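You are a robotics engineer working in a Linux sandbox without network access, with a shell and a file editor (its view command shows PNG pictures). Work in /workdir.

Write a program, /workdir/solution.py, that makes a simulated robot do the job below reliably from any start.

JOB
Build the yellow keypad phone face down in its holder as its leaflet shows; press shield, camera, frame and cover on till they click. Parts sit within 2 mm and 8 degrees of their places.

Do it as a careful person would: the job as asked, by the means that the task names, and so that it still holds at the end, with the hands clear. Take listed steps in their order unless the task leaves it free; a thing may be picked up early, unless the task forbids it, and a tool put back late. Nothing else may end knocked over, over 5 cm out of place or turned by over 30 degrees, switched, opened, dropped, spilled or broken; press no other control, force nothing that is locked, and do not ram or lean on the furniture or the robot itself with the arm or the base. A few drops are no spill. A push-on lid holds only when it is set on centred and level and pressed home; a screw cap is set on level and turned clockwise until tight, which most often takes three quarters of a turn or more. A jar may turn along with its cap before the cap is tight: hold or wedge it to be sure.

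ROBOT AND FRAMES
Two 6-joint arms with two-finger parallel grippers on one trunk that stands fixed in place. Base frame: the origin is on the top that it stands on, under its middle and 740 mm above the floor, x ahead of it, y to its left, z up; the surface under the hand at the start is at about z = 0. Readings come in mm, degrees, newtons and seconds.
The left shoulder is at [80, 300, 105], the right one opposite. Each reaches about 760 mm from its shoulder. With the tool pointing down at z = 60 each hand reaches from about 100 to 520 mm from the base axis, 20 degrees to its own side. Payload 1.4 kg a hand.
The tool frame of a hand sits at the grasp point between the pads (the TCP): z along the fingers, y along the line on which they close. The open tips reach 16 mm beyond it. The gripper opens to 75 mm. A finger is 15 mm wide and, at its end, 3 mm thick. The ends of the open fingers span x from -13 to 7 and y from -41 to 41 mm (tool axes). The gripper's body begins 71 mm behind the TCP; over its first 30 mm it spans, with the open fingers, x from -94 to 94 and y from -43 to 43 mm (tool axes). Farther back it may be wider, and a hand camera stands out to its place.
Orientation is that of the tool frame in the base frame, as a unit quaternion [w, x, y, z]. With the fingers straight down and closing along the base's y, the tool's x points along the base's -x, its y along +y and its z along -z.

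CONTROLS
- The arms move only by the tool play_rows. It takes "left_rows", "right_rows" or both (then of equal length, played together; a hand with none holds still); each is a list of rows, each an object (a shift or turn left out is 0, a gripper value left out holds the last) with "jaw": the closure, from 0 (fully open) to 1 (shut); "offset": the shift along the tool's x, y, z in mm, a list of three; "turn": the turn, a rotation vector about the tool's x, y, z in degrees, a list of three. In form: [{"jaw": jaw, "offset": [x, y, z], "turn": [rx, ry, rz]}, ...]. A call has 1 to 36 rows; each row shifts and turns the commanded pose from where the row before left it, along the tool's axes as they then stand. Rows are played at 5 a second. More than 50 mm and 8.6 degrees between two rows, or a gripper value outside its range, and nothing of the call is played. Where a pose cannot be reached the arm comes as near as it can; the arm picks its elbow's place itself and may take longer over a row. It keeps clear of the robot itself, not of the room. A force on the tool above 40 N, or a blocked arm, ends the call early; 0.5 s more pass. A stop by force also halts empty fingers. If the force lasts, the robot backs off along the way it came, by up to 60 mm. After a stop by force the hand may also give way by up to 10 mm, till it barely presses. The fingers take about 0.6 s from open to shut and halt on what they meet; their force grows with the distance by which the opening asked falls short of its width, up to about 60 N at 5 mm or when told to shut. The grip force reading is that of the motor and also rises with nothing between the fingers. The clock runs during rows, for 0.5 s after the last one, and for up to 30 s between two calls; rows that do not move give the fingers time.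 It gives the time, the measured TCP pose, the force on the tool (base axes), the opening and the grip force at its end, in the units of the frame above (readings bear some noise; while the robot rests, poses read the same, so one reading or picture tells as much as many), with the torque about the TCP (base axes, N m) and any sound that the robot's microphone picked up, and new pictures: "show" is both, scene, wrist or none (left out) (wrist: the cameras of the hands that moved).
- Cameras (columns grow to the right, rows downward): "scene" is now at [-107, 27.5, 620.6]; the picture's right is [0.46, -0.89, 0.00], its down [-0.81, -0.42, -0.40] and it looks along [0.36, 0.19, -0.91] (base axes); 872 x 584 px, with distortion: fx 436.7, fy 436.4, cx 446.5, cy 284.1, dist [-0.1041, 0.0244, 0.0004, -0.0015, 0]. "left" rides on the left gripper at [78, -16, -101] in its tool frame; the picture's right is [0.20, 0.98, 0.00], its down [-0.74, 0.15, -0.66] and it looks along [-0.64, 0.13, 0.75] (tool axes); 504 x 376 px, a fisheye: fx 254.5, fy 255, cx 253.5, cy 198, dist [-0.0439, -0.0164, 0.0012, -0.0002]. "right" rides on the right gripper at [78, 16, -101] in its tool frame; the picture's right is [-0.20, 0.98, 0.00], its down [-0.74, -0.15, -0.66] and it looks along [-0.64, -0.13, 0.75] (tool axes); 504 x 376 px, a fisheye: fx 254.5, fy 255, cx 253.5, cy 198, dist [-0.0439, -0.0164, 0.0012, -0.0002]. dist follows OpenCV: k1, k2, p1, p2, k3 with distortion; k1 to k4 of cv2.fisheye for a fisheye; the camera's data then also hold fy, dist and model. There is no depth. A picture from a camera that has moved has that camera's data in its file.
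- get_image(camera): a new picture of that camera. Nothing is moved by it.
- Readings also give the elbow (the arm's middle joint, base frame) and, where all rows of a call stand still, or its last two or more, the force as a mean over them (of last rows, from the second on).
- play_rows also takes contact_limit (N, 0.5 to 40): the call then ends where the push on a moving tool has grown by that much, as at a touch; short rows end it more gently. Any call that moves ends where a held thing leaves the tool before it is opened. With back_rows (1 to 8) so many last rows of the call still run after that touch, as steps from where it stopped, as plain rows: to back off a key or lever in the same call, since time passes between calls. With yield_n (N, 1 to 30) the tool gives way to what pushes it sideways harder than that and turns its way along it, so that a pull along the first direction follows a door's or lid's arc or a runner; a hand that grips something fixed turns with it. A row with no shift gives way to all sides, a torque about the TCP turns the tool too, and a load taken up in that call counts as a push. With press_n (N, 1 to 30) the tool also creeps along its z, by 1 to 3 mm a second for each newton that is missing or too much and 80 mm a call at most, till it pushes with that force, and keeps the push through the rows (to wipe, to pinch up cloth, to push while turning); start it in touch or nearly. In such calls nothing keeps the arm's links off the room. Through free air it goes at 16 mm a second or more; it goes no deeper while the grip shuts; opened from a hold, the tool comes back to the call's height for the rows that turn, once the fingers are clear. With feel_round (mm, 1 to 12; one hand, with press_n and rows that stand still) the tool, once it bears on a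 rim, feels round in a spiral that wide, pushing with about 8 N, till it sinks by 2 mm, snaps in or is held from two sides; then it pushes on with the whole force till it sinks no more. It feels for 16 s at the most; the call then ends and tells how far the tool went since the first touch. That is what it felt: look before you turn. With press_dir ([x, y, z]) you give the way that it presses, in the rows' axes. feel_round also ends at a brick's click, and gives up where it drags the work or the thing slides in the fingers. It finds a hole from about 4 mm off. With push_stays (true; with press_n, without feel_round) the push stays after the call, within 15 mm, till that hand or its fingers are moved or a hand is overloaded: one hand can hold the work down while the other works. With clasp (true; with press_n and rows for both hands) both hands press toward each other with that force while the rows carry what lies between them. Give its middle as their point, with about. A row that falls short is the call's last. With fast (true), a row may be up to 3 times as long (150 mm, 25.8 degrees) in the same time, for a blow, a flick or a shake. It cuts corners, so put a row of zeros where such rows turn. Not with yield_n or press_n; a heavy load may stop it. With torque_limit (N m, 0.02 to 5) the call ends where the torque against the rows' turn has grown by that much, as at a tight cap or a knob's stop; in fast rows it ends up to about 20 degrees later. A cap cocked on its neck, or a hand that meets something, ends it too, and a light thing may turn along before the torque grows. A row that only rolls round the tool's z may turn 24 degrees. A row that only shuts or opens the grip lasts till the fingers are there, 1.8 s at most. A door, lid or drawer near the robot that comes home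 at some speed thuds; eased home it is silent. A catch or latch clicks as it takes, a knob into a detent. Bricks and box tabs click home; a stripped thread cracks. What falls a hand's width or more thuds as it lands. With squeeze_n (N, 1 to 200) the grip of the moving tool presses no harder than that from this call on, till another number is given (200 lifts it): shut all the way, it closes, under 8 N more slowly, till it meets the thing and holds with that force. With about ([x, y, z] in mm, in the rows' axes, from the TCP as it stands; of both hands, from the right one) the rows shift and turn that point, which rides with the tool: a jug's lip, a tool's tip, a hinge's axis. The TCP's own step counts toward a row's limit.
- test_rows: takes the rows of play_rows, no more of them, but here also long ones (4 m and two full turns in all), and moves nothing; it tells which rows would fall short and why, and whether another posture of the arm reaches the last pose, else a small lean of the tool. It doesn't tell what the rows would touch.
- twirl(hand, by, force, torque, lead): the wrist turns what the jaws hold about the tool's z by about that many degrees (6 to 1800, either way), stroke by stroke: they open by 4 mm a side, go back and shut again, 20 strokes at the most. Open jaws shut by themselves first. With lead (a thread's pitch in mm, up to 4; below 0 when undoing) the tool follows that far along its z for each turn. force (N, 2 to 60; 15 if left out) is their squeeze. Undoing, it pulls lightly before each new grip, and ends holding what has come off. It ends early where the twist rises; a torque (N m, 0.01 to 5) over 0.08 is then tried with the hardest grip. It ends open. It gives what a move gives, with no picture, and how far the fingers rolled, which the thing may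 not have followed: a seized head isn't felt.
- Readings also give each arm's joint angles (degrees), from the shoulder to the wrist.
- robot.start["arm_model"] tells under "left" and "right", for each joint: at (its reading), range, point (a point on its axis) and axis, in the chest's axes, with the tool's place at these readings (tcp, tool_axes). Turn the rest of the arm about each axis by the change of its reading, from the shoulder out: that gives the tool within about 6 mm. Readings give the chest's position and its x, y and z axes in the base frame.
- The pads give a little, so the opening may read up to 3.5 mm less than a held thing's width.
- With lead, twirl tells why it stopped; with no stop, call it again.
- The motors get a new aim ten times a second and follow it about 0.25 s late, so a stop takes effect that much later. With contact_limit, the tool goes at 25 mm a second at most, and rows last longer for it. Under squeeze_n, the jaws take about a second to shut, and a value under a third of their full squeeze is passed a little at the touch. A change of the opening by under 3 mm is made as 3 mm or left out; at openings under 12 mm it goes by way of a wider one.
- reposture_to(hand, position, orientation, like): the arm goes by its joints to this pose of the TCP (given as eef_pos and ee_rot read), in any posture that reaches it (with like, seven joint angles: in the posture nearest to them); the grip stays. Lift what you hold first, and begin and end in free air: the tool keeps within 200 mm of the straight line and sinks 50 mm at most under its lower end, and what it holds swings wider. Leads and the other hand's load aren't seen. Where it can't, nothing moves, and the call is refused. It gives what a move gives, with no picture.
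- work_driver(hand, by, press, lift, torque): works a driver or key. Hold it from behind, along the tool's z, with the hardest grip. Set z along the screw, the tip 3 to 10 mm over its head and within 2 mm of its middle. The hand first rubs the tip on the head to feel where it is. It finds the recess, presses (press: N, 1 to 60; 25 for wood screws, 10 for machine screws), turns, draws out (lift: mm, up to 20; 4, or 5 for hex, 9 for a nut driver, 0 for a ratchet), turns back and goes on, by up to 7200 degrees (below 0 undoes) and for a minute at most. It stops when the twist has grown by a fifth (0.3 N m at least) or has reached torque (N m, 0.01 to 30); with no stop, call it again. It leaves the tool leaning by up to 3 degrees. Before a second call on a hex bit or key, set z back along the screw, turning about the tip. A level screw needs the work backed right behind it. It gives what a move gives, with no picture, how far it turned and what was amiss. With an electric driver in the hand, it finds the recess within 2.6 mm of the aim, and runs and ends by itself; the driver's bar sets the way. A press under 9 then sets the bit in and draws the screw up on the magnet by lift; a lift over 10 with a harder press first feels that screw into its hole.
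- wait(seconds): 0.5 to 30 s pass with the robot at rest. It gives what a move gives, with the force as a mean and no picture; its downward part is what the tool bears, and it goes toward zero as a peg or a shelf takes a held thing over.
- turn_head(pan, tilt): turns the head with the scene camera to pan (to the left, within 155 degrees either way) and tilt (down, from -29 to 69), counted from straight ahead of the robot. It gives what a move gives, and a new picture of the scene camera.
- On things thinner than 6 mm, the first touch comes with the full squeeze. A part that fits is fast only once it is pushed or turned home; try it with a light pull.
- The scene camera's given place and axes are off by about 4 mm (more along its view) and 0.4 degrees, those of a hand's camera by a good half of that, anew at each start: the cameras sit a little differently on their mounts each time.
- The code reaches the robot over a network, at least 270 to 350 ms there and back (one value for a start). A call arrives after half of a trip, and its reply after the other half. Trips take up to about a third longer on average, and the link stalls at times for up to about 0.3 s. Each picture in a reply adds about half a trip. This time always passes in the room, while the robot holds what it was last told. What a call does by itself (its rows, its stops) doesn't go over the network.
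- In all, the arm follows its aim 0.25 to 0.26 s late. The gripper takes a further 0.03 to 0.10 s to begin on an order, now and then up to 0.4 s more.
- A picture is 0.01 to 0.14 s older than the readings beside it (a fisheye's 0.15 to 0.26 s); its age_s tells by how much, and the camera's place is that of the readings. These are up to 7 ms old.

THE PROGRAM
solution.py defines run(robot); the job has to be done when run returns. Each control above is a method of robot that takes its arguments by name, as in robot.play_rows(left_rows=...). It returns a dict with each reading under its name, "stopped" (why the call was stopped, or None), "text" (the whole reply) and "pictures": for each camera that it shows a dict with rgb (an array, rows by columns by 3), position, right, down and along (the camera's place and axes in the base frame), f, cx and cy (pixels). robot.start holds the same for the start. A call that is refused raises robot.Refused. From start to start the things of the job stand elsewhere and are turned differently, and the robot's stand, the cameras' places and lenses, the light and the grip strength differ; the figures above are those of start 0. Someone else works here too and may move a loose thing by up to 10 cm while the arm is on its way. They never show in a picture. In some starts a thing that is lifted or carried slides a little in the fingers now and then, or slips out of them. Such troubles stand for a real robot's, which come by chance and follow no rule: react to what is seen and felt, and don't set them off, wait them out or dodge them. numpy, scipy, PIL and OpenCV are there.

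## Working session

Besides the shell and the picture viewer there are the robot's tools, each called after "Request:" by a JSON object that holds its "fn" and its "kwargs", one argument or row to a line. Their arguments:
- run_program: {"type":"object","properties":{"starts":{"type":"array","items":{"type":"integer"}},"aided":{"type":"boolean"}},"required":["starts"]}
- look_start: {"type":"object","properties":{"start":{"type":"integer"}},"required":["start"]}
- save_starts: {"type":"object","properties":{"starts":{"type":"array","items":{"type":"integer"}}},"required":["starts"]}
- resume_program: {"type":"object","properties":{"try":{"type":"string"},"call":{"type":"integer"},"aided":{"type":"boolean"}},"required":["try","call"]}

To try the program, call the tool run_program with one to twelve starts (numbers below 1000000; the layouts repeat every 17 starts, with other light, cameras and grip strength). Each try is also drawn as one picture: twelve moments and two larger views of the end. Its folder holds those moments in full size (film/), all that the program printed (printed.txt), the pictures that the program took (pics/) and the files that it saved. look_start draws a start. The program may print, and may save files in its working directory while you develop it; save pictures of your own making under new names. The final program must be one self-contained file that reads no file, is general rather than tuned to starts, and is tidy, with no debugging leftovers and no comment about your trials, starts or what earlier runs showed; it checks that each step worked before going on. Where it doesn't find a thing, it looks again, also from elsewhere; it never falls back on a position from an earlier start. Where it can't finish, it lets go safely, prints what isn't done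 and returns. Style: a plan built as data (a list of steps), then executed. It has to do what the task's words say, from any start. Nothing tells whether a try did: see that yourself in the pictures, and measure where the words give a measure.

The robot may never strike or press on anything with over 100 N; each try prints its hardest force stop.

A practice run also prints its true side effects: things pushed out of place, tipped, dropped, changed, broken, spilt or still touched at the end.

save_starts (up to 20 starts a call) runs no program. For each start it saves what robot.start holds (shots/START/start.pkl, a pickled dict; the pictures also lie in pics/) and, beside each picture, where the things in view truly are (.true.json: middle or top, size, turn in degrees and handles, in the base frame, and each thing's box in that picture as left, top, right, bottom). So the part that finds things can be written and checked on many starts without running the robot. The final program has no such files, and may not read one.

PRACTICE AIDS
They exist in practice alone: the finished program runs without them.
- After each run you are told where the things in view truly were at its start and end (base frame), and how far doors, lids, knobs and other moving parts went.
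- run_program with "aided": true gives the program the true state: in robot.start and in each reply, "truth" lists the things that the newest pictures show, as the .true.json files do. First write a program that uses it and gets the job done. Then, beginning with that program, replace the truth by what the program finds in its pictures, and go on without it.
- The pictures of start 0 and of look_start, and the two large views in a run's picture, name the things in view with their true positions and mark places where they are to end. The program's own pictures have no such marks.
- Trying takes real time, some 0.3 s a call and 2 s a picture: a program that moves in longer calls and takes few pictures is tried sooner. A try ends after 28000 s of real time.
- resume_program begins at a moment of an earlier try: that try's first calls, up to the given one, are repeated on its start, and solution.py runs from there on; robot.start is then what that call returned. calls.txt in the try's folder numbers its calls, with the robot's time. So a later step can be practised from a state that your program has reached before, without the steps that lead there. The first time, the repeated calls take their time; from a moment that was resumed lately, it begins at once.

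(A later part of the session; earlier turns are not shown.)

```bash
cd /workdir/runs; for s in 0 1 2 8 14; do echo "#### $s"; grep -v "   see" 020_start$s/lines.txt | grep -E "=====|stock|TROUBLE|RESULT|FOUND|PRESSED|END" | cut -c1-210 | awk 'BEGIN{ORS=""} /=====/{print "\n" $0; next} {print "\n   " $0}' | head -70; echo; done | cut -c1-200 | head -230
```

```text
#### 0

[0] ===== survey
[7] ===== take_stock
   [9] stock {'shell': 0.83, 'board': 0.68, 'frame': 0.77, 'cover': 0.81}
   [11] stock {'earpiece': 0.82, 'keypad': 0.94, 'display': 0.09, 'camera': 0.83, 'shield': 0.14, 'motor': 0.78, 'lamp': 0.05, 'sim': 0.8, 'speaker': 0.86, 'battery': 0.83}
[11] ===== gauge_fingers
[29] ===== fit shell
   [44] RESULT shell [-0.12 -0.44  0.51 -0.05  0.13  0.21] 3 [[345.0, 170.0, 27.0], [22.0, 31.0], -90.0, 0]
[44] ===== fit earpiece
   [68] RESULT earpiece [-0.11 -0.21 -0.08 -0.61  0.83  0.56] 3 [[400.0, 170.0, 25.0], [24.0, 27.0], -90.0, 0]
[68] ===== fit keypad
   [89] RESULT keypad [-0.17  0.22 -0.57 -0.27 -0.11  0.08] 3 [[313.0, 170.0, 25.0], [22.0, 27.0], -90.0, 0]
[89] ===== fit display
   [136]  FOUND display None [ 84.27 124.4   -0.    -0.01   0.02 -85.19] [[83.0, 126.0, 2.0], [0.0, 4.0], -85.0, 0]
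   [156] RESULT display [ 0.05  0.33 -0.27 -0.05  0.11  0.12] 3 [[366.0, 170.0, 25.0], [24.0, 27.0], -90.0, 0]
[156] ===== check shell earpiece keypad display
   [159] RESULT shell [ 0.17 -0.25  0.41 -0.01 -0.21 -0.1 ] 3 [[345.0, 170.0, 27.0], [22.0, 31.0], -90.0, 0]
   [159] RESULT earpiece [-0.18 -0.22  0.33  3.6  -0.16  0.98] 3 [[401.0, 170.0, 25.0], [24.0, 27.0], -90.0, 0]
   [159] RESULT keypad [-0.09 -0.   -0.42  0.39  0.03  0.07] 3 [[313.0, 170.0, 25.0], [22.0, 27.0], -90.0, 0]
   [159] RESULT display [-0.    0.08  0.04  0.11  0.13  0.21] 3 [[366.0, 170.0, 25.0], [24.0, 27.0], -90.0, 0]
[159] ===== fit board
   [189] RESULT board [-0.08 -0.29 -0.42 -0.14 -0.17  0.04] 3 [[344.0, 170.0, 29.0], [28.0, 31.0], -90.0, 0]
[189] ===== fit camera
   [210] RESULT camera [ 0.31 -0.16  1.5   1.92 -2.9   2.06] 3 [[397.0, 170.0, 32.0], [30.0, 34.0], -90.0, 0]
[210] ===== press camera
   [219] PRESSED camera True
[219] ===== fit shield
   [225]  FOUND shield None [426.97 240.57   0.02   0.01  -0.06 173.72] [[425.0, 242.0, 2.0], [0.0, 4.0], -6.0, 0]
   [241] RESULT shield [0.2  0.25 1.39 0.39 0.16 0.  ] 3 [[378.0, 163.0, 32.0], [30.0, 34.0], -90.0, 0]
[241] ===== press shield
   [252] PRESSED shield True
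[252] ===== fit motor
   [278] RESULT motor [ 0.1   0.15  0.55 -0.45  1.66  0.56] 3 [[378.0, 185.0, 31.0], [29.0, 34.0], -90.0, 0]
[278] ===== fit lamp
   [284]  FOUND lamp small rack [457.74 -28.59   6.7    0.01   0.3   -7.46] [[457.0, -27.0, 8.0], [6.0, 10.0], 88.0, 0]
   [284] TROUBLE no hand can take the lamp
   [321]  FOUND lamp small rack [458.7  -29.44   6.5    0.03   0.01  -2.07] [[457.0, -27.0, 8.0], [6.0, 10.0], 88.0, 0]
   [326] TROUBLE the fingers do not get round the lamp
   [338] TROUBLE the fingers do not get round the lamp
   [348] TROUBLE the fingers do not get round the lamp
   [392] RESULT lamp [-0.24  0.45  1.03  1.04  0.19  0.42] 3 [[397.0, 185.0, 31.0], [29.0, 33.0], 180.0, 0]
   [412] RESULT lamp [-0.04  0.23  1.02  0.23  2.08 -0.68] 3 [[397.0, 185.0, 31.0], [29.0, 33.0], 180.0, 0]
   [444] RESULT lamp [ 0.11  0.06  1.05  1.08 -0.31 -0.49] 3 [[397.0, 186.0, 31.0], [29.0, 33.0], 180.0, 0]
   [463] RESULT lamp [-0.23  0.02  0.91  0.69  0.98  0.18] 3 [[397.0, 185.0, 31.0], [29.0, 33.0], -180.0, 0]
   [480] RESULT lamp [-0.16  0.39  0.92  1.15  1.19 -0.33] 3 [[397.0, 185.0, 31.0], [29.0, 33.0], -180.0, 0]
   [499] RESULT lamp [-0.19  0.26  0.88  1.04  1.71 -0.44] 3 [[397.0, 185.0, 31.0], [29.0, 33.0], -180.0, 0]
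   [516] RESULT lamp [-0.14  0.08  0.97  0.69  1.55 -0.37] 3 [[398.0, 185.0, 31.0], [29.0, 33.0], 180.0, 0]
   [539] RESULT lamp [-0.26  0.32  0.79  0.11  0.69  0.94] 3 [[397.0, 185.0, 31.0], [29.0, 33.0], 180.0, 0]
[539] ===== fit sim
   [553] TROUBLE the left arm stopped short: stopped in row 3 (left hand): the held thing left the tool; the commanded pose is now the measured one
   [562]  FOUND sim small rack [485.   -26.44  13.29   0.03  -0.   -85.65] [[483.0, -25.0, 13.0], [13.0, 14.0], -86.0, 0]
   [575] TROUBLE the fingers did not close on the sim
   [584] TROUBLE the fingers do not get round the sim
   [594] TROUBLE the fingers did not close on the sim
   [610] TROUBLE the fingers did not close on the sim
   [625] TROUBLE the fingers did not close on the sim
   [640] TROUBLE the fingers did not close on the sim
   [647] TROUBLE the sim is not where it was
   [656]  FOUND sim small rack [469.89 -23.83   6.56   0.03  -0.04 -81.09] [[467.0, -22.0, 6.0], [6.0, 7.0], -82.0, 0]
   [663] TROUBLE the fingers did not close on the sim
   [670] TROUBLE the fingers did not close on the sim
   [674] TROUBLE the sim is not where it was
   [766]  FOUND sim None [243.44 -98.67  21.5   -9.26   0.87  52.98] [[431.0, -33.0, -735.0], [-735.0, -734.0], 85.0, 180]
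   [768] TROUBLE the sim is not where it was
   [893] END cpu 1294.75
#### 1

[0] ===== survey
[7] ===== take_stock
   [9] stock {'shell': 0.81, 'board': 0.7, 'frame': 0.79, 'cover': 0.8}
   [12] stock {'earpiece': 0.87, 'keypad': 0.93, 'display': 0.08, 'camera': 0.82, 'shield': 0.11, 'motor': 0.83, 'lamp': 0.05, 'sim': 0.86, 'speaker': 0.89, 'battery': 0.81}
[12] ===== gauge_fingers
[34] ===== fit shell
   [50] RESULT shell [ 0.06 -0.33  0.25 -0.14  0.1   0.03] 3 [[345.0, -30.0, 27.0], [22.0, 31.0], -90.0, 0]
[50] ===== fit earpiece
   [74] RESULT earpiece [ 0.29  0.38  0.22  3.77 -0.67 -0.29] 3 [[401.0, -30.0, 25.0], [24.0, 27.0], -90.0, 0]
[74] ===== fit keypad
   [99] RESULT keypad [-0.55  0.11  0.71  0.01  1.54 -0.19] 3 [[313.0, -29.0, 26.0], [22.0, 29.0], -90.0, 2]
[99] ===== fit display
   [108]  FOUND display holder [ 454.    -31.56    4.11  -13.57   -4.36 -139.4 ] [[455.0, -30.0, 6.0], [0.0, 12.0], -140.0, 12]
   [136] RESULT display [ 0.3  -0.22  0.4   0.29  0.32  0.06] 3 [[366.0, -30.0, 25.0], [24.0, 27.0], -90.0, 0]
[136] ===== check shell earpiece keypad display
   [139] RESULT shell [-0.05 -0.13  0.09 -0.09 -0.22 -0.16] 3 [[345.0, -30.0, 27.0], [22.0, 31.0], -90.0, 0]
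   [139] RESULT earpiece [-0.14  0.44  0.45  8.93  0.93  0.06] 3 [[401.0, -30.0, 25.0], [24.0, 27.0], -90.0, 0]
   [139] RESULT keypad [-0.24 -0.02 -0.08  0.04  0.19  0.08] 3 [[313.0, -30.0, 25.0], [22.0, 27.0], -90.0, 0]
   [139] RESULT display [ 0.11 -0.36  0.44 -0.1  -0.13  0.15] 3 [[366.0, -30.0, 25.0], [24.0, 27.0], -90.0, 0]
[139] ===== fit board
   [165] RESULT board [ 0.23  0.46 -0.34 -0.18  0.14 -0.07] 3 [[345.0, -30.0, 29.0], [28.0, 31.0], -90.0, 0]
[165] ===== fit camera
   [191] RESULT camera [-0.39 -0.39  1.13 -2.11  0.06 -1.84] 3 [[397.0, -30.0, 32.0], [30.0, 34.0], -90.0, 0]
[191] ===== press camera
   [199] PRESSED camera True
[199] ===== fit shield
   [205]  FOUND shield None [229.58  25.92   0.02  -0.01  -0.03 141.28] [[230.0, 27.0, 2.0], [0.0, 4.0], 141.0, 0]
   [222] RESULT shield [-0.3   0.26  1.48 -1.43 -0.56 -0.04] 3 [[378.0, -38.0, 32.0], [30.0, 34.0], 90.0, 0]
[222] ===== press shield
   [230] PRESSED shield True
[230] ===== fit motor
   [279] RESULT motor [ 0.53  0.01  1.42  1.38 -0.79 -0.85] 3 [[378.0, -15.0, 31.0], [29.0, 34.0], -91.0, 0]
   [290] TROUBLE the fingers did not close on the motor
   [296] RESULT motor [ 0.3   0.28  1.41  0.38 -1.77 -0.29] 3 [[379.0, -15.0, 31.0], [29.0, 34.0], -91.0, 0]
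   [341] RESULT motor [ 0.52  0.15  2.48  1.54 -3.63  0.07] 3 [[379.0, -14.0, 31.0], [29.0, 34.0], -90.0, 0]
   [385] RESULT motor [ 0.11  1.58  3.64  5.58 -0.82 -0.98] 3 [[380.0, -14.0, 33.0], [29.0, 38.0], -89.0, 18]
   [433] RESULT motor [ 0.42 -0.03  2.17  1.25 -0.38  0.4 ] 3 [[378.0, -15.0, 31.0], [29.0, 34.0], -90.0, 0]
   [483] RESULT motor [ 0.59 -0.32  2.36  1.71 -0.61 -0.51] 3 [[377.0, -15.0, 31.0], [29.0, 34.0], -90.0, 0]
   [517] RESULT motor [ 0.43  0.08  2.13  2.91  1.29 -0.09] 3 [[378.0, -15.0, 31.0], [29.0, 34.0], -90.0, 0]
   [561] RESULT motor [ 0.72 -0.37  2.21  1.86 -0.42 -0.13] 3 [[377.0, -15.0, 31.0], [29.0, 34.0], -90.0, 0]
   [603] RESULT motor [ 0.72 -0.43  2.31  1.9  -0.19  0.36] 3 [[378.0, -15.0, 31.0], [29.0, 34.0], -90.0, 0]
   [646] RESULT motor [-0.14  1.42  3.65  5.29 -1.65 -2.02] 3 [[380.0, -13.0, 33.0], [29.0, 38.0], -89.0, 18]
   [696] RESULT motor [ 0.57 -0.15  2.23  1.19 -1.61  0.04] 3 [[378.0, -15.0, 31.0], [29.0, 34.0], -90.0, 0]
   [706] TROUBLE the fingers did not close on the motor
   [711] RESULT motor [ 0.49 -0.36  2.21  1.73 -0.94  0.22] 3 [[378.0, -14.0, 31.0], [29.0, 34.0], -90.0, 0]
   [745] RESULT motor [-0.21  0.21  0.26 -0.39  1.38  0.46] 3 [[378.0, -14.0, 31.0], [29.0, 34.0], -90.0, 0]
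[745] ===== fit lamp
   [754]  FOUND lamp small rack [ 350.23 -213.11    6.8    -0.36   -0.34   75.71] [[347.0, -212.0, 8.0], [6.0, 10.0], -12.0, 0]
   [810] RESULT lamp [ 0.03 -0.34  1.38 -1.77 -2.22  1.71] 3 [[397.0, -14.0, 31.0], [29.0, 33.0], 180.0, 0]
   [828] RESULT lamp [ 0.37 -0.38  1.69 -1.58 -3.87 -0.53] 3 [[397.0, -15.0, 31.0], [29.0, 33.0], 180.0, 0]
   [834] TROUBLE the fingers did not close on the lamp
   [839] RESULT lamp [-0.22 -0.64  1.67 -2.5  -3.98 -0.23] 3 [[397.0, -14.0, 31.0], [29.0, 33.0], 180.0, 0]
   [898] RESULT lamp [-1.01  1.09  2.59  4.71 -0.91 -9.6 ] 3 [[400.0, -12.0, 33.0], [29.0, 36.0], 170.0, 15]
   [957] RESULT lamp [ 0.01 -0.69  2.07 -2.03 -4.01  0.41] 3 [[397.0, -13.0, 31.0], [29.0, 33.0], -180.0, 0]
   [1004] RESULT lamp [ 0.06 -0.22  2.15 -0.33 -3.05  0.87] 3 [[398.0, -14.0, 31.0], [29.0, 33.0], -180.0, 0]
   [1048] RESULT lamp [ 0.46  0.97  3.1   6.04 -2.51 10.1 ] 3 [[399.0, -14.0, 32.0], [29.0, 35.0], -172.0, 16]
   [1097] RESULT lamp [-0.04 -0.21  2.13 -0.03 -3.64  1.65] 3 [[398.0, -13.0, 31.0], [29.0, 33.0], -179.0, 0]
   [1146] RESULT lamp [ 0.18 -0.03  2.06 -0.37 -1.15  1.11] 3 [[398.0, -14.0, 31.0], [29.0, 33.0], -180.0, 0]
   [1154] TROUBLE the fingers did not close on the lamp
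   [1160] RESULT lamp [ 0.37 -0.24  2.27  1.67 -2.27  0.12] 3 [[397.0, -15.0, 31.0], [29.0, 33.0], 180.0, 0]
   [1171] TROUBLE the fingers did not close on the lamp
   [1177] RESULT lamp [ 0.47 -0.23  2.2   0.57 -4.57 -0.26] 3 [[398.0, -15.0, 31.0], [29.0, 33.0], 180.0, 0]
   [1225] END cpu 1084.97
#### 2

[0] ===== survey
[7] ===== take_stock
   [9] stock {'shell': 0.83, 'board': 0.72, 'frame': 0.78, 'cover': 0.8}
   [11] stock {'earpiece': 0.83, 'keypad': 0.96, 'display': 0.11, 'camera': 0.77, 'shield': 0.16, 'motor': 0.77, 'lamp': 0.03, 'sim': 0.05, 'speaker': 0.87, 'battery': 0.82}
[11] ===== gauge_fingers
[28] ===== fit shell
   [44] RESULT shell [-0.26 -0.27  0.02 -0.17  0.25 -0.14] 3 [[345.0, 170.0, 27.0], [22.0, 31.0], -90.0, 0]
[44] ===== fit earpiece
   [52] TROUBLE the left arm stopped short: stopped in row 4 (left hand): the held thing left the tool; the commanded pose is now the measured one
   [60]  FOUND earpiece small rack [253.18  -3.35  12.85   0.11   0.02  90.66] [[254.0, -4.0, 15.0], [13.0, 17.0], -90.0, 0]
   [100] RESULT earpiece [-0.35 -0.64  0.39 -6.59 -0.23 -0.18] 3 [[401.0, 170.0, 25.0], [24.0, 27.0], -90.0, 0]
[100] ===== fit keypad
   [121] RESULT keypad [-0.17 -0.31 -0.22 -0.12  0.   -0.01] 3 [[313.0, 170.0, 25.0], [22.0, 27.0], -90.0, 0]
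[121] ===== fit display
   [189] END cpu 321.58
#### 8

[0] ===== survey
[7] ===== take_stock
   [9] stock {'shell': 0.8, 'board': 0.73, 'frame': np.float32(0.8), 'cover': 0.86}
   [12] stock {'earpiece': 0.89, 'keypad': 0.95, 'display': 0.05, 'camera': 0.7, 'shield': 0.12, 'motor': 0.83, 'lamp': 0.03, 'sim': 0.72, 'speaker': 0.85, 'battery': 0.82}
[12] ===== gauge_fingers
[35] ===== fit shell
   [59] RESULT shell [ 0.25 -0.46  0.06 -0.21 -0.61 -0.02] 3 [[345.0, -130.0, 27.0], [22.0, 31.0], -90.0, 0]
[59] ===== fit earpiece
   [108] RESULT earpiece [0.   1.   1.03 5.5  0.27 1.42] 3 [[401.0, -130.0, 27.0], [24.0, 30.0], -89.0, 17]
   [115] TROUBLE the fingers do not get round the earpiece
   [120] RESULT earpiece [ 0.06  0.99  1.14  5.86 -0.84  1.06] 3 [[401.0, -130.0, 27.0], [24.0, 30.0], -89.0, 17]
   [159] RESULT earpiece [-0.18 -0.33  0.11  0.35 -0.64 -0.11] 3 [[400.0, -130.0, 25.0], [24.0, 27.0], -90.0, 0]
[159] ===== fit keypad
   [177] RESULT keypad [ 0.2  -0.14 -0.66 -0.18 -0.18 -0.01] 3 [[312.0, -130.0, 25.0], [22.0, 27.0], -90.0, 0]
[177] ===== fit display
   [187]  FOUND display small rack [ 374.38 -263.44   12.53    4.71  -12.84  115.91] [[374.0, -263.0, 14.0], [6.0, 23.0], 117.0, 11]
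   [216] RESULT display [-0.05 -0.08 -0.24  0.12 -0.25  0.32] 3 [[366.0, -130.0, 25.0], [24.0, 27.0], -90.0, 0]
[216] ===== check shell earpiece keypad display
   [219] RESULT shell [ 0.25 -0.35  0.33 -0.13 -0.18  0.04] 3 [[345.0, -130.0, 27.0], [22.0, 31.0], -90.0, 0]
   [219] RESULT earpiece [-0.09 -0.11  0.18  2.75  0.68  0.91] 3 [[400.0, -130.0, 25.0], [24.0, 27.0], -90.0, 0]
   [219] RESULT keypad [ 0.16 -0.15 -0.05 -0.05 -0.19 -0.13] 3 [[312.0, -130.0, 25.0], [22.0, 27.0], -90.0, 0]
   [219] RESULT display [-0.08 -0.04  0.17  0.06  0.07  0.2 ] 3 [[366.0, -130.0, 25.0], [24.0, 27.0], -90.0, 0]
[219] ===== fit board
   [235] RESULT board [-0.27  0.04 -0.86 -0.24 -0.13  0.08] 3 [[345.0, -130.0, 29.0], [28.0, 31.0], -90.0, 0]
[235] ===== fit camera
   [257] RESULT camera [-0.03 -0.79  1.39 -6.68 -1.36 -4.35] 3 [[397.0, -130.0, 32.0], [30.0, 34.0], -90.0, 0]
[257] ===== press camera
   [266] PRESSED camera True
[266] ===== fit shield
   [277]  FOUND shield small rack [ 470.36 -356.08   10.04    6.42   44.78 -172.18] [[471.0, -355.0, 11.0], [4.0, 18.0], 1.0, 30]
   [288] TROUBLE the right arm stopped short: out of reach
   [296] TROUBLE the right hand cannot get there
   [314]  FOUND shield small rack [ 289.71 -310.95   13.5    -0.13   -0.3    81.16] [[290.0, -309.0, 15.0], [9.0, 21.0], 83.0, 16]
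   [322] TROUBLE the fingers did not close on the shield
   [342] TROUBLE the fingers did not close on the shield
   [345] TROUBLE the shield has shifted
   [364] TROUBLE the fingers did not close on the shield
   [383] TROUBLE the fingers did not close on the shield
   [404] TROUBLE the right arm stopped short: stopped in row 4 (right hand): the held thing left the tool; the commanded pose is now the measured one
   [506] END cpu 525.66
#### 14

[0] ===== survey
[7] ===== take_stock
   [9] stock {'shell': 0.75, 'board': 0.69, 'frame': 0.77, 'cover': 0.83}
   [12] stock {'earpiece': 0.82, 'keypad': 0.94, 'display': 0.15, 'camera': 0.84, 'shield': 0.11, 'motor': 0.84, 'lamp': 0.03, 'sim': 0.79, 'speaker': 0.91, 'battery': 0.81}
[12] ===== gauge_fingers
[33] ===== fit shell
   [52] RESULT shell [ 0.21 -0.14  0.22 -0.16 -0.22 -0.01] 3 [[345.0, -130.0, 27.0], [22.0, 31.0], -90.0, 0]
[52] ===== fit earpiece
   [74] RESULT earpiece [ 0.2  -0.42  0.08 -2.05  0.66 -0.12] 3 [[400.0, -130.0, 25.0], [24.0, 27.0], -90.0, 0]
[74] ===== fit keypad
   [92] RESULT keypad [ 0.04 -0.16 -0.23 -0.37 -0.28  0.03] 3 [[313.0, -130.0, 25.0], [22.0, 27.0], -90.0, 0]
[92] ===== fit display
   [109]  FOUND display None [407.96  34.81   0.     0.     0.   -97.78] [[407.0, 33.0, 2.0], [0.0, 4.0], -98.0, 0]
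   [112] TROUBLE the display is not where it was
   [121]  FOUND display None [407.66  34.54  -0.02   0.02   0.01 -97.83] [[407.0, 33.0, 2.0], [0.0, 4.0], -98.0, 0]
   [138] RESULT display [ 0.29 -0.44  0.07  0.17 -0.03  0.03] 3 [[365.0, -131.0, 25.0], [24.0, 27.0], -90.0, 0]
[138] ===== check shell earpiece keypad display
   [141] RESULT shell [ 0.15 -0.19  0.21 -0.09 -0.08 -0.12] 3 [[345.0, -130.0, 27.0], [22.0, 31.0], -90.0, 0]
   [141] RESULT earpiece [ 0.15 -0.32  0.52  2.42  1.24 -0.1 ] 3 [[400.0, -131.0, 25.0], [24.0, 27.0], -90.0, 0]
   [141] RESULT keypad [ 0.03  0.12 -0.15  0.38 -0.29  0.14] 3 [[313.0, -130.0, 25.0], [22.0, 27.0], -90.0, 0]
   [141] RESULT display [ 0.23 -0.36  0.2   0.07 -0.14  0.12] 3 [[365.0, -131.0, 25.0], [24.0, 27.0], -90.0, 0]
[141] ===== fit board
   [152] TROUBLE the right arm stopped short: stopped in row 7 (right hand): the held thing left the tool; the commanded pose is now the measured one
   [160]  FOUND board housing rack [290.09  23.65   9.95  -5.98   7.06 -97.3 ] [[289.0, 22.0, 11.0], [0.0, 22.0], -97.0, 9]
   [183] RESULT board [-0.22 -0.02 -0.63 -0.05 -0.65  0.02] 3 [[345.0, -130.0, 29.0], [28.0, 31.0], -90.0, 0]
[183] ===== fit camera
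   [201] RESULT camera [ 0.19 -0.3   1.56  0.92 -1.8  -3.32] 3 [[397.0, -130.0, 32.0], [30.0, 34.0], -90.0, 0]
[201] ===== press camera
   [212] PRESSED camera True
[212] ===== fit shield
   [218]  FOUND shield None [ 417.71 -376.61    0.      0.      0.04  151.02] [[416.0, -377.0, 2.0], [0.0, 4.0], -29.0, 0]
   [238] RESULT shield [ 0.18 -0.4   1.44 -0.09  0.65 -0.24] 3 [[378.0, -138.0, 32.0], [30.0, 34.0], 90.0, 0]
[238] ===== press shield
   [247] PRESSED shield True
[247] ===== fit motor
   [274] RESULT motor [0.45 0.16 0.97 0.3  1.5  0.94] 3 [[379.0, -115.0, 31.0], [29.0, 34.0], -89.0, 0]
   [288] TROUBLE the right arm stopped short: stopped in row 5 (right hand): the held thing left the tool; the commanded pose is now the measured one
   [297]  FOUND motor holder [ 381.06 -112.41   30.09   -0.1    -0.17   93.65] [[379.0, -114.0, 32.0], [29.0, 36.0], -86.0, 7]
```

```bash
cd /workdir/runs; awk -F'[][]' '$2>=222 && $2<=296' 020_start1/lines.txt | cut -c1-190 | grep -v -E "see (housing|small) rack" | head -230
```

```text
[222]    see holder m 0.84 l 0.52184165 v 0.55 s 2.75 [ 0.65 -1.05  0.75 -0.11  0.07  0.15]
[222]    see shell m 0.88 l 0.31824657 v 0.22 s 1.42 [-0.1   0.25  0.15  0.05 -0.02  0.05]
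[222]    see board m 0.86 l 0.59 v 0.90 s 3.33 [-0.27  0.16 -0.62  0.16 -0.47  0.02]
[222]    see shield m 0.94 l 0.85 v 1.00 s 1.20 [ 0.08  0.19  0.49  0.42 -0.02  0.04]
[222] RESULT shield [-0.3   0.26  1.48 -1.43 -0.56 -0.04] 3 [[378.0, -38.0, 32.0], [30.0, 34.0], 90.0, 0]
[222] ===== press shield
[223]    see holder m 0.88 l 0.55578303 v 0.38 s 1.22 [-0.25  0.38 -0.08  0.09 -0.01 -0.11]
[223]    see shell m 0.84 l 0.24484313 v 0.19 s 2.39 [-0.15 -0.44  0.24  0.01 -0.01  0.11]
[223]    see board m 0.87 l 0.62 v 0.87 s 3.01 [ 0.18  0.34 -0.44  0.01  0.04  0.14]
[223]    see shield m 0.97 l 0.88 v 1.00 s 0.82 [-0.09 -0.07  0.13 -0.17 -0.18  0.02]
[224]    see holder m 0.85 l 0.4799063 v 0.33 s 2.40 [ 0.01  0.14  0.24  0.04 -0.01 -0.27]
[224]    see shell m 0.85 l 0.23615634 v 0.19 s 1.86 [ 0.11 -0.36  0.11 -0.01  0.04  0.08]
[224]    see board m 0.87 l 0.62 v 0.74 s 2.80 [ 0.09  0.38 -0.39 -0.11  0.11  0.08]
[224]    see shield m 0.94 l 0.85 v 0.69 s 1.04 [-0.13 -0.02  0.04  0.25 -0.14 -0.1 ]
[225]    see holder m 0.84 l 0.43515176 v 0.31 s 2.59 [ 0.31  0.29 -0.37  0.08  0.01 -0.24]
[225]    see shell m 0.86 l 0.24081123 v 0.19 s 0.94 [ 0.07 -0.16  0.09 -0.01  0.03  0.04]
[225]    see board m 0.87 l 0.63 v 0.72 s 3.85 [ 0.17  0.49 -0.61 -0.08  0.14  0.03]
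[225]    see shield m 0.92 l 0.77 v 0.68 s 0.66 [-0.09 -0.02 -0.06  0.12 -0.01  0.  ]
[225]   touch shield [ 0.35  0.13  0.18 -0.28 -0.17  0.01] [-2.4, -1.7, 2.0]
[226]   press 8 [ 0.04  0.42 -1.05 -0.41  0.04  0.04] [-0.6, -0.1, 8.0] []
[227]   press 14 [-0.13  0.51 -2.23 -0.43  0.26  0.1 ] [-1.9, -0.5, 13.3] []
[228]   press 20 [-0.46  1.43 -4.22 -0.61  0.33  0.15] [-0.3, -0.6, 17.8] ['heard: snap']
[230] PRESSED shield True
[230] ===== fit motor
[230] right motor kind (0, 90) hold [ 0.   0.9  1.6  0.   0.  90. ] open 19 clear 8.35 to board [-16.   33.1   1.1   0.    0.    0. ] cost 8.07
[231]    see motor m 0.97 l 0.86 v 1.00 s 0.67 [ 0.17 -0.09 -0.02 -0.01  0.01 -0.02]
[232]    see motor m 0.95 l 0.82 v 1.00 s 0.45 [-0.09  0.02 -0.05 -0.02 -0.   -0.07]
[233]    see motor m 0.95 l 0.81 v 1.00 s 0.22 [ 0.01  0.04  0.04 -0.01 -0.    0.04]
[233]   pick err [ 0.59 -0.39 -0.38  0.06 -0.09 -0.03]
[235]    see motor m 0.88 l 0.33208865 v 0.36 s 0.27 [ 0.02 -0.05 -0.05 -0.13  0.01  0.01]
[235]   in hand [ 0.67  0.01 -0.27 -0.01 -0.17 -0.01] 6.10
[236]    see holder m 0.91 l 0.28617966 v 0.25 s 4.27 [ 0.91 -1.91 -0.17 -0.09 -0.06  0.23]
[236]    see shell m 0.88 l 0.15769179 v 0.12 s 2.21 [-0.3  -0.37  0.05 -0.01 -0.01 -0.03]
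[236]    see board m 0.85 l 0.69 v 0.84 s 4.15 [-0.29  0.   -0.8  -0.43  0.22  0.12]
[236]    see motor m 0.94 l 0.36000487 v 0.36 s 0.49 [ 0.05 -0.08 -0.05 -0.16  0.01  0.03]
[236]   in hand [ 0.72  0.02 -0.22 -0.02 -0.36 -0.03] 6.10
[237]    see holder m 0.83 l 0.13896717 v 0.18 s 2.27 [-0.51  0.49  0.05  0.03 -0.    0.17]
[237]    see shell m 0.90 l 0.17691506 v 0.14 s 1.44 [-0.19  0.17 -0.09  0.02 -0.02 -0.09]
[237]    see board m 0.84 l 0.62 v 0.73 s 3.84 [-0.18  0.8  -0.04 -0.39 -0.01 -0.06]
[237]    see motor m 0.92 l 0.38174075 v 0.35 s 0.14 [ 0.02 -0.01  0.03  0.02  0.    0.01]
[238]    see holder m 0.89 l 0.1391419 v 0.17 s 2.35 [0.67 0.17 0.22 0.05 0.05 0.18]
[238]    see shell m 0.89 l 0.16947846 v 0.14 s 2.04 [ 0.   -0.29  0.08  0.01 -0.   -0.16]
[238]    see board m 0.84 l 0.63 v 0.73 s 3.84 [ 0.09  0.32 -0.54 -0.43  0.   -0.22]
[239]    see holder m 0.87 l 0.14980789 v 0.18 s 1.65 [ 0.43 -0.08  0.17  0.04  0.03  0.13]
[239]    see shell m 0.89 l 0.17912146 v 0.15 s 2.57 [-0.01 -0.48  0.19  0.01 -0.   -0.15]
[239]    see board m 0.84 l 0.66 v 0.73 s 2.73 [ 0.01  0.13 -0.34 -0.38  0.   -0.12]
[240]    see holder m 0.87 l 0.1467657 v 0.18 s 1.12 [-0.01 -0.15  0.14  0.03  0.02  0.11]
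[240]    see shell m 0.88 l 0.17300744 v 0.14 s 2.38 [-0.16 -0.46  0.15  0.   -0.   -0.11]
[240]    see board m 0.85 l 0.66 v 0.73 s 2.90 [-0.13  0.13 -0.63 -0.33  0.11 -0.03]
[241]    see holder m 0.86 l 0.14311948 v 0.18 s 1.22 [0.23 0.16 0.12 0.03 0.03 0.11]
[241]    see shell m 0.90 l 0.1643001 v 0.13 s 1.33 [-0.07 -0.17  0.06  0.01  0.   -0.11]
[241]    see board m 0.84 l 0.65 v 0.74 s 2.35 [-0.    0.43 -0.02 -0.28 -0.05 -0.07]
[242]    see holder m 0.87 l 0.15505123 v 0.18 s 1.35 [0.06 0.06 0.25 0.04 0.03 0.13]
[242]    see shell m 0.89 l 0.18495077 v 0.15 s 2.14 [-0.13 -0.39  0.14 -0.   -0.   -0.11]
[242]    see board m 0.84 l 0.64 v 0.73 s 2.17 [-0.01  0.18 -0.34 -0.27  0.01 -0.09]
[242]   lined [-0.85  0.75  8.99  1.2   0.58  0.11] 4
[243]    see holder m 0.83 l 0.16896702 v 0.22 s 1.31 [-0.01 -0.36 -0.06  0.02  0.    0.1 ]
[243]    see shell m 0.89 l 0.16079593 v 0.13 s 2.73 [-0.18 -0.56  0.14 -0.   -0.01 -0.09]
[243]    see board m 0.84 l 0.62 v 0.70 s 3.57 [-0.23 -0.   -0.83 -0.39  0.14  0.02]
[243]    see motor m 0.92 l 0.43191412 v 0.36 s 0.19 [ 0.02 -0.01  0.03  0.    0.01  0.01]
[243]   down  [-0.54  0.22  1.84  0.47 -0.13  0.17] [-0.51  0.37] False [-2.0, -1.1, 1.8] [[378.0, -14.0, 33.0], [30.0, 35.0], -90.0, 0]
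[244]    see holder m 0.87 l 0.13554825 v 0.17 s 1.95 [0.64 0.22 0.1  0.02 0.03 0.11]
[244]    see shell m 0.90 l 0.16752847 v 0.14 s 1.36 [-0.02 -0.12  0.03  0.   -0.01 -0.13]
[244]    see board m 0.84 l 0.67 v 0.70 s 2.62 [ 0.06  0.22  0.15 -0.4  -0.12 -0.1 ]
[245]    see holder m 0.86 l 0.1646098 v 0.22 s 1.46 [ 0.34 -0.25  0.16  0.01  0.02  0.11]
[245]    see shell m 0.89 l 0.15595803 v 0.13 s 2.57 [-0.06 -0.52  0.16 -0.01 -0.   -0.11]
[245]    see board m 0.84 l 0.63 v 0.69 s 2.82 [-0.23  0.09 -0.31 -0.41  0.01  0.  ]
[246]    see holder m 0.86 l 0.13548754 v 0.17 s 0.82 [0.17 0.1  0.08 0.03 0.02 0.07]
[246]    see shell m 0.90 l 0.16657683 v 0.14 s 1.91 [-0.12 -0.27  0.01  0.01 -0.01 -0.14]
[246]    see board m 0.84 l 0.67 v 0.71 s 2.45 [-0.09  0.35 -0.04 -0.32 -0.08 -0.08]
[247]    see holder m 0.87 l 0.14292747 v 0.17 s 1.31 [0.21 0.04 0.19 0.05 0.04 0.12]
[247]    see shell m 0.88 l 0.17294666 v 0.14 s 2.35 [-0.1  -0.43  0.11  0.01  0.   -0.14]
[247]    see board m 0.84 l 0.59 v 0.70 s 3.18 [-0.15  0.07 -0.68 -0.38  0.1  -0.  ]
[248]    see holder m 0.88 l 0.17454766 v 0.22 s 1.72 [0.47 0.16 0.11 0.03 0.04 0.14]
[248]    see shell m 0.89 l 0.1623061 v 0.14 s 1.87 [-0.07 -0.3   0.05  0.01 -0.   -0.13]
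[248]    see board m 0.84 l 0.62 v 0.71 s 2.19 [-0.13  0.24 -0.28 -0.26 -0.05 -0.07]
[249]    see holder m 0.85 l 0.13817391 v 0.18 s 1.25 [ 0.23 -0.26  0.15  0.04  0.03  0.09]
[249]    see shell m 0.89 l 0.16227938 v 0.13 s 2.58 [-0.07 -0.55  0.16  0.    0.   -0.09]
[249]    see board m 0.84 l 0.64 v 0.71 s 3.22 [-0.18 -0.08 -0.46 -0.45  0.05  0.04]
[250]    see holder m 0.88 l 0.14157626 v 0.18 s 2.03 [0.6  0.23 0.12 0.05 0.04 0.15]
[250]    see shell m 0.89 l 0.1591703 v 0.13 s 1.72 [ 0.03 -0.25  0.1   0.01  0.01 -0.13]
[250]    see board m 0.84 l 0.64 v 0.72 s 2.71 [-0.04  0.29 -0.27 -0.37 -0.05 -0.1 ]
[251]    see holder m 0.88 l 0.15099564 v 0.18 s 0.88 [-0.06  0.    0.11  0.04  0.02  0.09]
[251]    see shell m 0.88 l 0.16246726 v 0.14 s 2.29 [-0.01 -0.44  0.17  0.    0.01 -0.12]
[251]    see board m 0.84 l 0.61 v 0.72 s 2.46 [-0.14  0.09 -0.45 -0.31 -0.   -0.05]
[252]   lined [-0.93  2.08  6.24  0.94  0.36  0.2 ] 7
[253]    see holder m 0.85 l 0.172405 v 0.21 s 1.19 [ 0.44 -0.01  0.01  0.01  0.02  0.1 ]
[253]    see shell m 0.89 l 0.15488315 v 0.13 s 2.14 [-0.06 -0.45  0.17 -0.   -0.   -0.1 ]
[253]    see board m 0.83 l 0.65 v 0.71 s 4.15 [-0.23  0.06 -1.03 -0.45  0.18  0.07]
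[253]    see motor m 0.93 l 0.44166085 v 0.36 s 0.09 [ 0.01 -0.    0.02  0.01  0.   -0.  ]
[253]   down  [-1.18  2.09  3.44  0.71  0.07  0.09] [-0.93  3.32] False [-0.4, -0.1, 0.0] [[380.0, -13.0, 34.0], [31.0, 37.0], -90.0, 0]
[254]    see holder m 0.84 l 0.13932882 v 0.18 s 1.98 [-0.45 -0.56  0.23  0.02 -0.    0.04]
[254]    see shell m 0.89 l 0.17293818 v 0.14 s 2.43 [-0.1  -0.5   0.14 -0.01 -0.01 -0.08]
[254]    see board m 0.84 l 0.63 v 0.71 s 2.90 [-0.2  -0.11 -0.06 -0.44 -0.07  0.05]
[255]    see holder m 0.82 l 0.13475335 v 0.18 s 1.40 [-0.38 -0.26  0.11  0.01 -0.    0.06]
[255]    see shell m 0.89 l 0.166593 v 0.14 s 2.47 [-0.15 -0.52  0.14 -0.   -0.   -0.04]
[255]    see board m 0.84 l 0.65 v 0.72 s 2.54 [-0.24 -0.09 -0.07 -0.31 -0.09  0.1 ]
[256]    see holder m 0.86 l 0.16901496 v 0.22 s 1.68 [0.48 0.06 0.26 0.03 0.04 0.12]
[256]    see shell m 0.90 l 0.17668396 v 0.14 s 2.15 [-0.07 -0.43  0.15 -0.   -0.   -0.1 ]
[256]    see board m 0.84 l 0.61 v 0.72 s 2.59 [-0.15  0.06 -0.43 -0.33  0.03  0.08]
[257]    see holder m 0.84 l 0.13294932 v 0.17 s 1.13 [0.29 0.03 0.15 0.01 0.02 0.09]
[257]    see shell m 0.90 l 0.16638286 v 0.14 s 1.71 [-0.06 -0.33  0.07  0.   -0.   -0.1 ]
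[257]    see board m 0.84 l 0.62 v 0.71 s 2.02 [-0.07  0.18  0.14 -0.32 -0.09  0.02]
[258]    see holder m 0.87 l 0.13527848 v 0.17 s 0.85 [0.24 0.1  0.07 0.04 0.03 0.05]
[258]    see shell m 0.90 l 0.15950148 v 0.13 s 1.84 [-0.01 -0.29  0.08  0.    0.   -0.13]
[258]    see board m 0.84 l 0.61 v 0.72 s 2.09 [-0.06  0.25 -0.26 -0.24 -0.05 -0.09]
[259]    see holder m 0.86 l 0.13460325 v 0.17 s 1.38 [0.35 0.02 0.13 0.04 0.03 0.12]
[259]    see shell m 0.89 l 0.15960228 v 0.13 s 1.93 [ 0.01 -0.4   0.1   0.    0.01 -0.08]
[259]    see board m 0.84 l 0.62 v 0.72 s 2.46 [-0.06  0.09 -0.4  -0.36 -0.01 -0.  ]
[259]   lined [-0.21  0.46  4.31  0.56  0.14  0.07] 5
[260]    see holder m 0.86 l 0.174566 v 0.22 s 1.71 [ 0.55 -0.07 -0.05  0.03  0.03  0.12]
[260]    see shell m 0.91 l 0.15205263 v 0.13 s 2.58 [ 0.02 -0.52  0.18 -0.    0.01 -0.11]
[260]    see board m 0.83 l 0.58 v 0.71 s 3.03 [-0.13  0.04 -0.73 -0.33  0.12  0.01]
[260]    see motor m 0.92 l 0.41869453 v 0.36 s 0.14 [ 0.01 -0.    0.03  0.    0.    0.01]
[260]   down  [-0.3   0.63  2.1   0.29 -0.16  0.04] [-0.23  0.96] False [-2.6, -1.1, 1.1] [[378.0, -14.0, 33.0], [30.0, 35.0], -90.0, 1]
[261]    see holder m 0.86 l 0.15490885 v 0.18 s 2.02 [-0.7   0.01  0.21  0.02  0.    0.07]
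[261]    see shell m 0.88 l 0.1482052 v 0.12 s 2.19 [-0.17 -0.43  0.14 -0.01 -0.01 -0.07]
[261]    see board m 0.84 l 0.60 v 0.72 s 1.92 [ 0.14 -0.04  0.36 -0.27 -0.06 -0.01]
[262]    see holder m 0.86 l 0.14890736 v 0.18 s 1.30 [-0.38  0.07  0.13  0.03  0.01  0.08]
[262]    see shell m 0.90 l 0.17198741 v 0.14 s 2.10 [-0.12 -0.42  0.15 -0.   -0.01 -0.07]
[262]    see board m 0.84 l 0.58 v 0.72 s 2.15 [ 0.13 -0.25 -0.37 -0.19  0.07  0.03]
[262]   lined [-0.66 -0.12  5.55  0.27  0.91  0.02] 1
[263]    see holder m 0.86 l 0.13768989 v 0.18 s 0.92 [-0.03 -0.06  0.06  0.02  0.01  0.1 ]
[263]    see shell m 0.91 l 0.17495334 v 0.14 s 2.06 [-0.06 -0.41  0.16 -0.01  0.   -0.09]
[263]    see board m 0.84 l 0.62 v 0.72 s 3.75 [ 0.13 -0.27 -0.99 -0.26  0.25  0.01]
[263]    see motor m 0.93 l 0.41452423 v 0.36 s 0.07 [ 0.01 -0.01  0.02 -0.    0.    0.  ]
[263]   down  [-1.28  0.73  5.07  0.21  0.74  0.02] [-0.85  3.01] False [0.2, -0.4, 0.5] [[378.0, -13.0, 36.0], [33.0, 38.0], -90.0, 1]
[264]    see holder m 0.89 l 0.13842353 v 0.17 s 2.17 [0.74 0.29 0.14 0.04 0.04 0.1 ]
[264]    see shell m 0.89 l 0.1691105 v 0.14 s 2.22 [ 0.17 -0.27  0.18  0.01  0.01 -0.15]
[264]    see board m 0.84 l 0.63 v 0.72 s 3.37 [ 0.38  0.17  0.02 -0.37 -0.08 -0.16]
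[265]    see holder m 0.86 l 0.15121214 v 0.18 s 0.97 [-0.03 -0.22  0.19  0.03  0.02  0.06]
[265]    see shell m 0.89 l 0.16875046 v 0.13 s 2.26 [-0.04 -0.46  0.17 -0.01 -0.   -0.09]
[265]    see board m 0.84 l 0.64 v 0.73 s 2.66 [ 0.24 -0.21 -0.27 -0.32  0.01 -0.03]
[266]    see holder m 0.86 l 0.17254987 v 0.22 s 1.94 [-0.07  0.71 -0.05  0.04  0.03  0.09]
[266]    see shell m 0.91 l 0.15423483 v 0.13 s 1.60 [-0.08  0.28 -0.12  0.03 -0.01 -0.1 ]
[266]    see board m 0.84 l 0.64 v 0.75 s 2.62 [ 0.12  0.57 -0.16 -0.09  0.06 -0.07]
[267]    see holder m 0.88 l 0.15258743 v 0.18 s 1.50 [ 0.22 -0.41  0.31  0.03  0.02  0.05]
[267]    see shell m 0.88 l 0.18860257 v 0.15 s 2.28 [-0.05 -0.46  0.18 -0.01 -0.   -0.09]
[267]    see board m 0.84 l 0.64 v 0.75 s 3.10 [ 0.3  -0.3  -0.2  -0.35  0.03 -0.03]
[268]    see holder m 0.87 l 0.15375696 v 0.19 s 0.64 [-0.04  0.12  0.12  0.03  0.02  0.05]
[268]    see shell m 0.88 l 0.17395583 v 0.14 s 1.78 [-0.06 -0.38  0.14 -0.01 -0.   -0.05]
[268]    see board m 0.84 l 0.63 v 0.74 s 2.22 [ 0.21 -0.04 -0.3  -0.28  0.05 -0.01]
[269]    see holder m 0.87 l 0.15382512 v 0.19 s 0.79 [-0.04 -0.1   0.16  0.03  0.02  0.06]
[269]    see shell m 0.88 l 0.1570487 v 0.13 s 2.12 [-0.1  -0.44  0.14 -0.01 -0.   -0.06]
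[269]    see board m 0.84 l 0.64 v 0.74 s 2.62 [ 0.22 -0.18 -0.31 -0.32  0.08  0.01]
[270]    see holder m 0.87 l 0.15390503 v 0.19 s 0.86 [-0.02  0.04  0.26  0.03  0.02  0.06]
[270]    see shell m 0.89 l 0.15222913 v 0.13 s 1.99 [-0.07 -0.41  0.15 -0.01 -0.   -0.07]
[270]    see board m 0.84 l 0.63 v 0.73 s 2.01 [ 0.18 -0.11 -0.31 -0.22  0.1   0.  ]
[271]    see holder m 0.88 l 0.14400257 v 0.18 s 0.89 [0.23 0.16 0.05 0.03 0.02 0.06]
[271]    see shell m 0.90 l 0.18727003 v 0.15 s 1.46 [-0.07 -0.25  0.08  0.    0.   -0.09]
[271]    see board m 0.85 l 0.64 v 0.75 s 2.33 [ 0.22  0.05 -0.36 -0.26  0.02 -0.06]
[272]   lined [-0.87  1.35 12.65  0.75  0.85 -0.1 ] 7
[273]    see holder m 0.87 l 0.18416327 v 0.22 s 1.08 [ 0.06 -0.22  0.14  0.02  0.02  0.11]
[273]    see shell m 0.89 l 0.16463616 v 0.14 s 2.17 [-0.16 -0.44  0.09  0.01 -0.01 -0.07]
[273]    see board m 0.84 l 0.62 v 0.71 s 3.75 [ 0.05 -0.27 -1.06 -0.33  0.14  0.07]
[273]    see motor m 0.92 l 0.44077536 v 0.36 s 0.13 [ 0.01 -0.01  0.03  0.02  0.    0.01]
[273]   down  [-0.26  0.05  3.58 -0.19 -0.15 -0.07] [0.01 1.33] False [-2.2, -2.1, -0.5] [[378.0, -14.0, 34.0], [31.0, 37.0], -90.0, 1]
[277]    see holder m 0.92 l 0.35175076 v 0.32 s 2.21 [ 0.28  0.84 -0.1   0.18 -0.03 -0.17]
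[277]    see shell m 0.91 l 0.24723676 v 0.19 s 0.97 [ 0.08 -0.29  0.2   0.    0.02  0.13]
[277]    see board m 0.87 l 0.65 v 0.89 s 2.39 [ 0.21  0.13 -0.39  0.15  0.27  0.  ]
[277]    see motor m 0.97 l 0.91 v 1.00 s 0.85 [-0.07  0.51  0.5   0.45  4.63 -0.54]
[278]    see holder m 0.80 l 0.47876647 v 0.46 s 1.55 [ 0.01  0.67 -0.16  0.11  0.02  0.13]
[278]    see shell m 0.72 l 0.2750218 v 0.21 s 0.81 [-0.12 -0.17 -0.02 -0.   -0.    0.01]
[278]    see board m 0.85 l 0.65 v 0.90 s 2.27 [ 0.16  0.   -0.4  -0.21  0.24 -0.02]
[278]    see motor m 0.95 l 0.85 v 1.00 s 1.02 [ 0.46 -0.1   0.51  1.35 -3.83 -0.04]
[279]    see holder m 0.88 l 0.5181627 v 0.52 s 1.96 [-0.03 -0.29  0.63 -0.02  0.05  0.19]
[279]    see shell m 0.87 l 0.2778118 v 0.22 s 2.58 [-0.2   0.51  0.3   0.01 -0.02  0.04]
[279]    see board m 0.88 l 0.69 v 0.92 s 2.13 [-0.05  0.07 -0.53  0.21 -0.07 -0.06]
[279]    see motor m 0.90 l 0.80 v 1.00 s 1.25 [ 0.08 -0.37  0.61 -0.4  -1.58 -0.18]
[279] RESULT motor [ 0.53  0.01  1.42  1.38 -0.79 -0.85] 3 [[378.0, -15.0, 31.0], [29.0, 34.0], -91.0, 0]
[279] right motor kind (1, 270) hold [ -0.9   0.    1.6   0.    0.  180. ] open 27 clear 0.87 to board [-16.   33.1   1.1   0.    0.    0. ] cost 18.46
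[280]    see holder m 0.87 l 0.53923076 v 0.46 s 1.99 [-0.1  -0.24  0.36 -0.05  0.    0.2 ]
[280]    see shell m 0.84 l 0.25898916 v 0.19 s 2.86 [-0.08  0.49  0.37  0.08 -0.01  0.1 ]
[280]    see board m 0.88 l 0.70 v 0.93 s 2.58 [ 0.25 -0.28 -0.19  0.28  0.01 -0.02]
[280]    see motor m 0.93 l 0.84 v 1.00 s 0.96 [ 0.13 -0.15  0.14  0.21 -1.74 -0.13]
[281]    see holder m 0.86 l 0.53818834 v 0.47 s 1.78 [ 0.4   0.36  0.29 -0.18  0.01  0.01]
[281]    see shell m 0.85 l 0.2786973 v 0.21 s 3.10 [0.04 0.58 0.37 0.06 0.01 0.02]
[281]    see board m 0.88 l 0.71 v 0.90 s 3.26 [ 0.3  -0.2  -0.3   0.28 -0.04 -0.17]
[281]    see motor m 0.91 l 0.83 v 1.00 s 0.45 [ 0.09  0.01 -0.08  0.13 -0.65 -0.1 ]
[282]    see holder m 0.85 l 0.5020665 v 0.46 s 2.00 [ 0.6  -0.18 -0.08 -0.2   0.04  0.02]
[282]    see shell m 0.84 l 0.24191049 v 0.18 s 2.56 [0.07 0.48 0.27 0.06 0.02 0.03]
[282]    see board m 0.87 l 0.71 v 0.90 s 3.12 [ 0.32 -0.24 -0.36  0.2  -0.08 -0.11]
[282]    see motor m 0.92 l 0.83 v 1.00 s 0.71 [ 0.09 -0.02 -0.14  0.11 -0.37 -0.16]
[283]    see holder m 0.85 l 0.49593103 v 0.46 s 1.78 [ 0.46  0.18 -0.07 -0.2   0.05  0.01]
[283]    see shell m 0.85 l 0.26488414 v 0.20 s 2.34 [0.04 0.42 0.26 0.06 0.   0.05]
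[283]    see board m 0.87 l 0.70 v 0.88 s 2.79 [ 0.24 -0.11 -0.44  0.12 -0.07 -0.12]
[283]    see motor m 0.91 l 0.81 v 1.00 s 0.29 [ 0.05  0.02 -0.03  0.13 -0.33 -0.12]
[284]    see holder m 0.87 l 0.5105383 v 0.43 s 2.34 [-0.27 -0.63  0.24 -0.18 -0.    0.13]
[284]    see shell m 0.85 l 0.23376802 v 0.17 s 2.17 [-0.1   0.33  0.3   0.07  0.    0.06]
[284]    see board m 0.87 l 0.69 v 0.88 s 3.24 [ 0.24 -0.43 -0.27  0.24 -0.17 -0.07]
[284]    see motor m 0.92 l 0.83 v 1.00 s 0.49 [ 0.05 -0.03 -0.07  0.17 -0.03 -0.1 ]
[285]    see holder m 0.88 l 0.55007136 v 0.46 s 3.57 [-1.03  0.65 -0.06  0.01 -0.02  0.17]
[285]    see shell m 0.86 l 0.25496244 v 0.19 s 2.21 [-0.2   0.3   0.23  0.06 -0.03  0.07]
[285]    see board m 0.87 l 0.69 v 0.86 s 2.29 [ 0.16 -0.18 -0.35  0.23  0.   -0.04]
[285]    see motor m 0.92 l 0.82 v 1.00 s 0.18 [ 0.    0.02  0.03  0.13 -0.04 -0.  ]
[286]    see holder m 0.84 l 0.5049523 v 0.46 s 4.36 [ 0.94 -1.2   0.3  -0.26  0.03  0.17]
[286]    see shell m 0.84 l 0.2667634 v 0.19 s 1.40 [ 0.06  0.18  0.16  0.04 -0.    0.08]
[286]    see board m 0.87 l 0.69 v 0.87 s 2.97 [ 0.31 -0.38 -0.11  0.09 -0.12 -0.05]
[286]    see motor m 0.91 l 0.82 v 1.00 s 0.54 [ 0.07 -0.03 -0.09 -0.02 -0.13 -0.05]
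[287]    see holder m 0.87 l 0.53542215 v 0.45 s 1.99 [-0.3  -0.56 -0.04 -0.19  0.    0.06]
[287]    see shell m 0.86 l 0.26036826 v 0.20 s 1.82 [-0.1   0.29  0.26  0.04  0.    0.03]
[287]    see board m 0.87 l 0.69 v 0.87 s 2.92 [ 0.18 -0.33 -0.39  0.21 -0.1  -0.08]
[287]    see motor m 0.92 l 0.82 v 1.00 s 0.49 [ 0.05 -0.   -0.08  0.15  0.01 -0.13]
[288]    see holder m 0.88 l 0.52320457 v 0.43 s 2.10 [-0.61  0.09  0.02 -0.1  -0.01  0.12]
[288]    see shell m 0.86 l 0.26745892 v 0.20 s 2.05 [-0.1   0.32  0.25  0.06  0.01  0.06]
[288]    see board m 0.87 l 0.69 v 0.87 s 2.46 [ 0.16 -0.3  -0.3   0.2  -0.04 -0.05]
[288]    see motor m 0.92 l 0.83 v 1.00 s 0.23 [ 0.02  0.   -0.    0.19  0.05 -0.06]
[289]    see holder m 0.84 l 0.52028716 v 0.47 s 3.13 [ 0.86 -0.67  0.18 -0.25  0.03  0.07]
[289]    see shell m 0.84 l 0.24950016 v 0.19 s 1.87 [0.07 0.31 0.24 0.04 0.01 0.04]
[289]    see board m 0.87 l 0.70 v 0.86 s 2.85 [ 0.27 -0.33 -0.22  0.08 -0.1  -0.1 ]
[289]    see motor m 0.91 l 0.81 v 1.00 s 0.31 [ 0.02  0.   -0.05  0.06  0.07 -0.07]
[289]   pick err [ 0.23  0.75 -0.78  0.88  1.47  0.75]
[290] TROUBLE the fingers did not close on the motor
[294]    see holder m 0.94 l 0.41434398 v 0.37 s 1.41 [-0.47  0.04 -0.13  0.19  0.01 -0.08]
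[294]    see shell m 0.91 l 0.23195615 v 0.19 s 1.86 [-0.13 -0.75  0.24 -0.01  0.03  0.08]
[294]    see board m 0.87 l 0.66 v 0.88 s 3.22 [-0.18  0.36 -0.19 -0.    0.32 -0.23]
[294]    see motor m 0.96 l 0.88 v 1.00 s 1.10 [-0.3   0.73  0.67 -1.11  3.44  0.18]
[295]    see holder m 0.75 l 0.44412342 v 0.48 s 1.65 [-0.05 -0.1  -0.4  -0.09  0.    0.17]
[295]    see shell m 0.74 l 0.26826444 v 0.22 s 0.71 [-0.09 -0.02 -0.11 -0.02  0.    0.06]
[295]    see board m 0.84 l 0.63 v 0.84 s 2.39 [-0.11  0.3  -0.01 -0.22  0.08 -0.15]
[295]    see motor m 0.94 l 0.85 v 1.00 s 1.09 [ 0.42 -0.12  0.5   1.52 -3.23 -0.55]
[296]    see holder m 0.87 l 0.5204776 v 0.52 s 1.50 [0.37 0.42 0.23 0.   0.07 0.13]
[296]    see shell m 0.88 l 0.29483438 v 0.22 s 1.80 [0.02 0.4  0.05 0.03 0.01 0.05]
[296]    see board m 0.87 l 0.67 v 0.91 s 3.08 [-0.3   0.27 -0.45  0.08 -0.17 -0.15]
[296]    see motor m 0.88 l 0.76 v 1.00 s 1.08 [ 0.13 -0.27  0.44 -0.06 -2.05  0.08]
[296] RESULT motor [ 0.3   0.28  1.41  0.38 -1.77 -0.29] 3 [[379.0, -15.0, 31.0], [29.0, 34.0], -91.0, 0]
[296] right motor kind (0, 90) hold [ 0.   0.9  1.6  0.   0.  90. ] open 10.50 clear 0.93 to board [-16.   33.1   1.1   0.    0.    0. ] cost 22.23
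```

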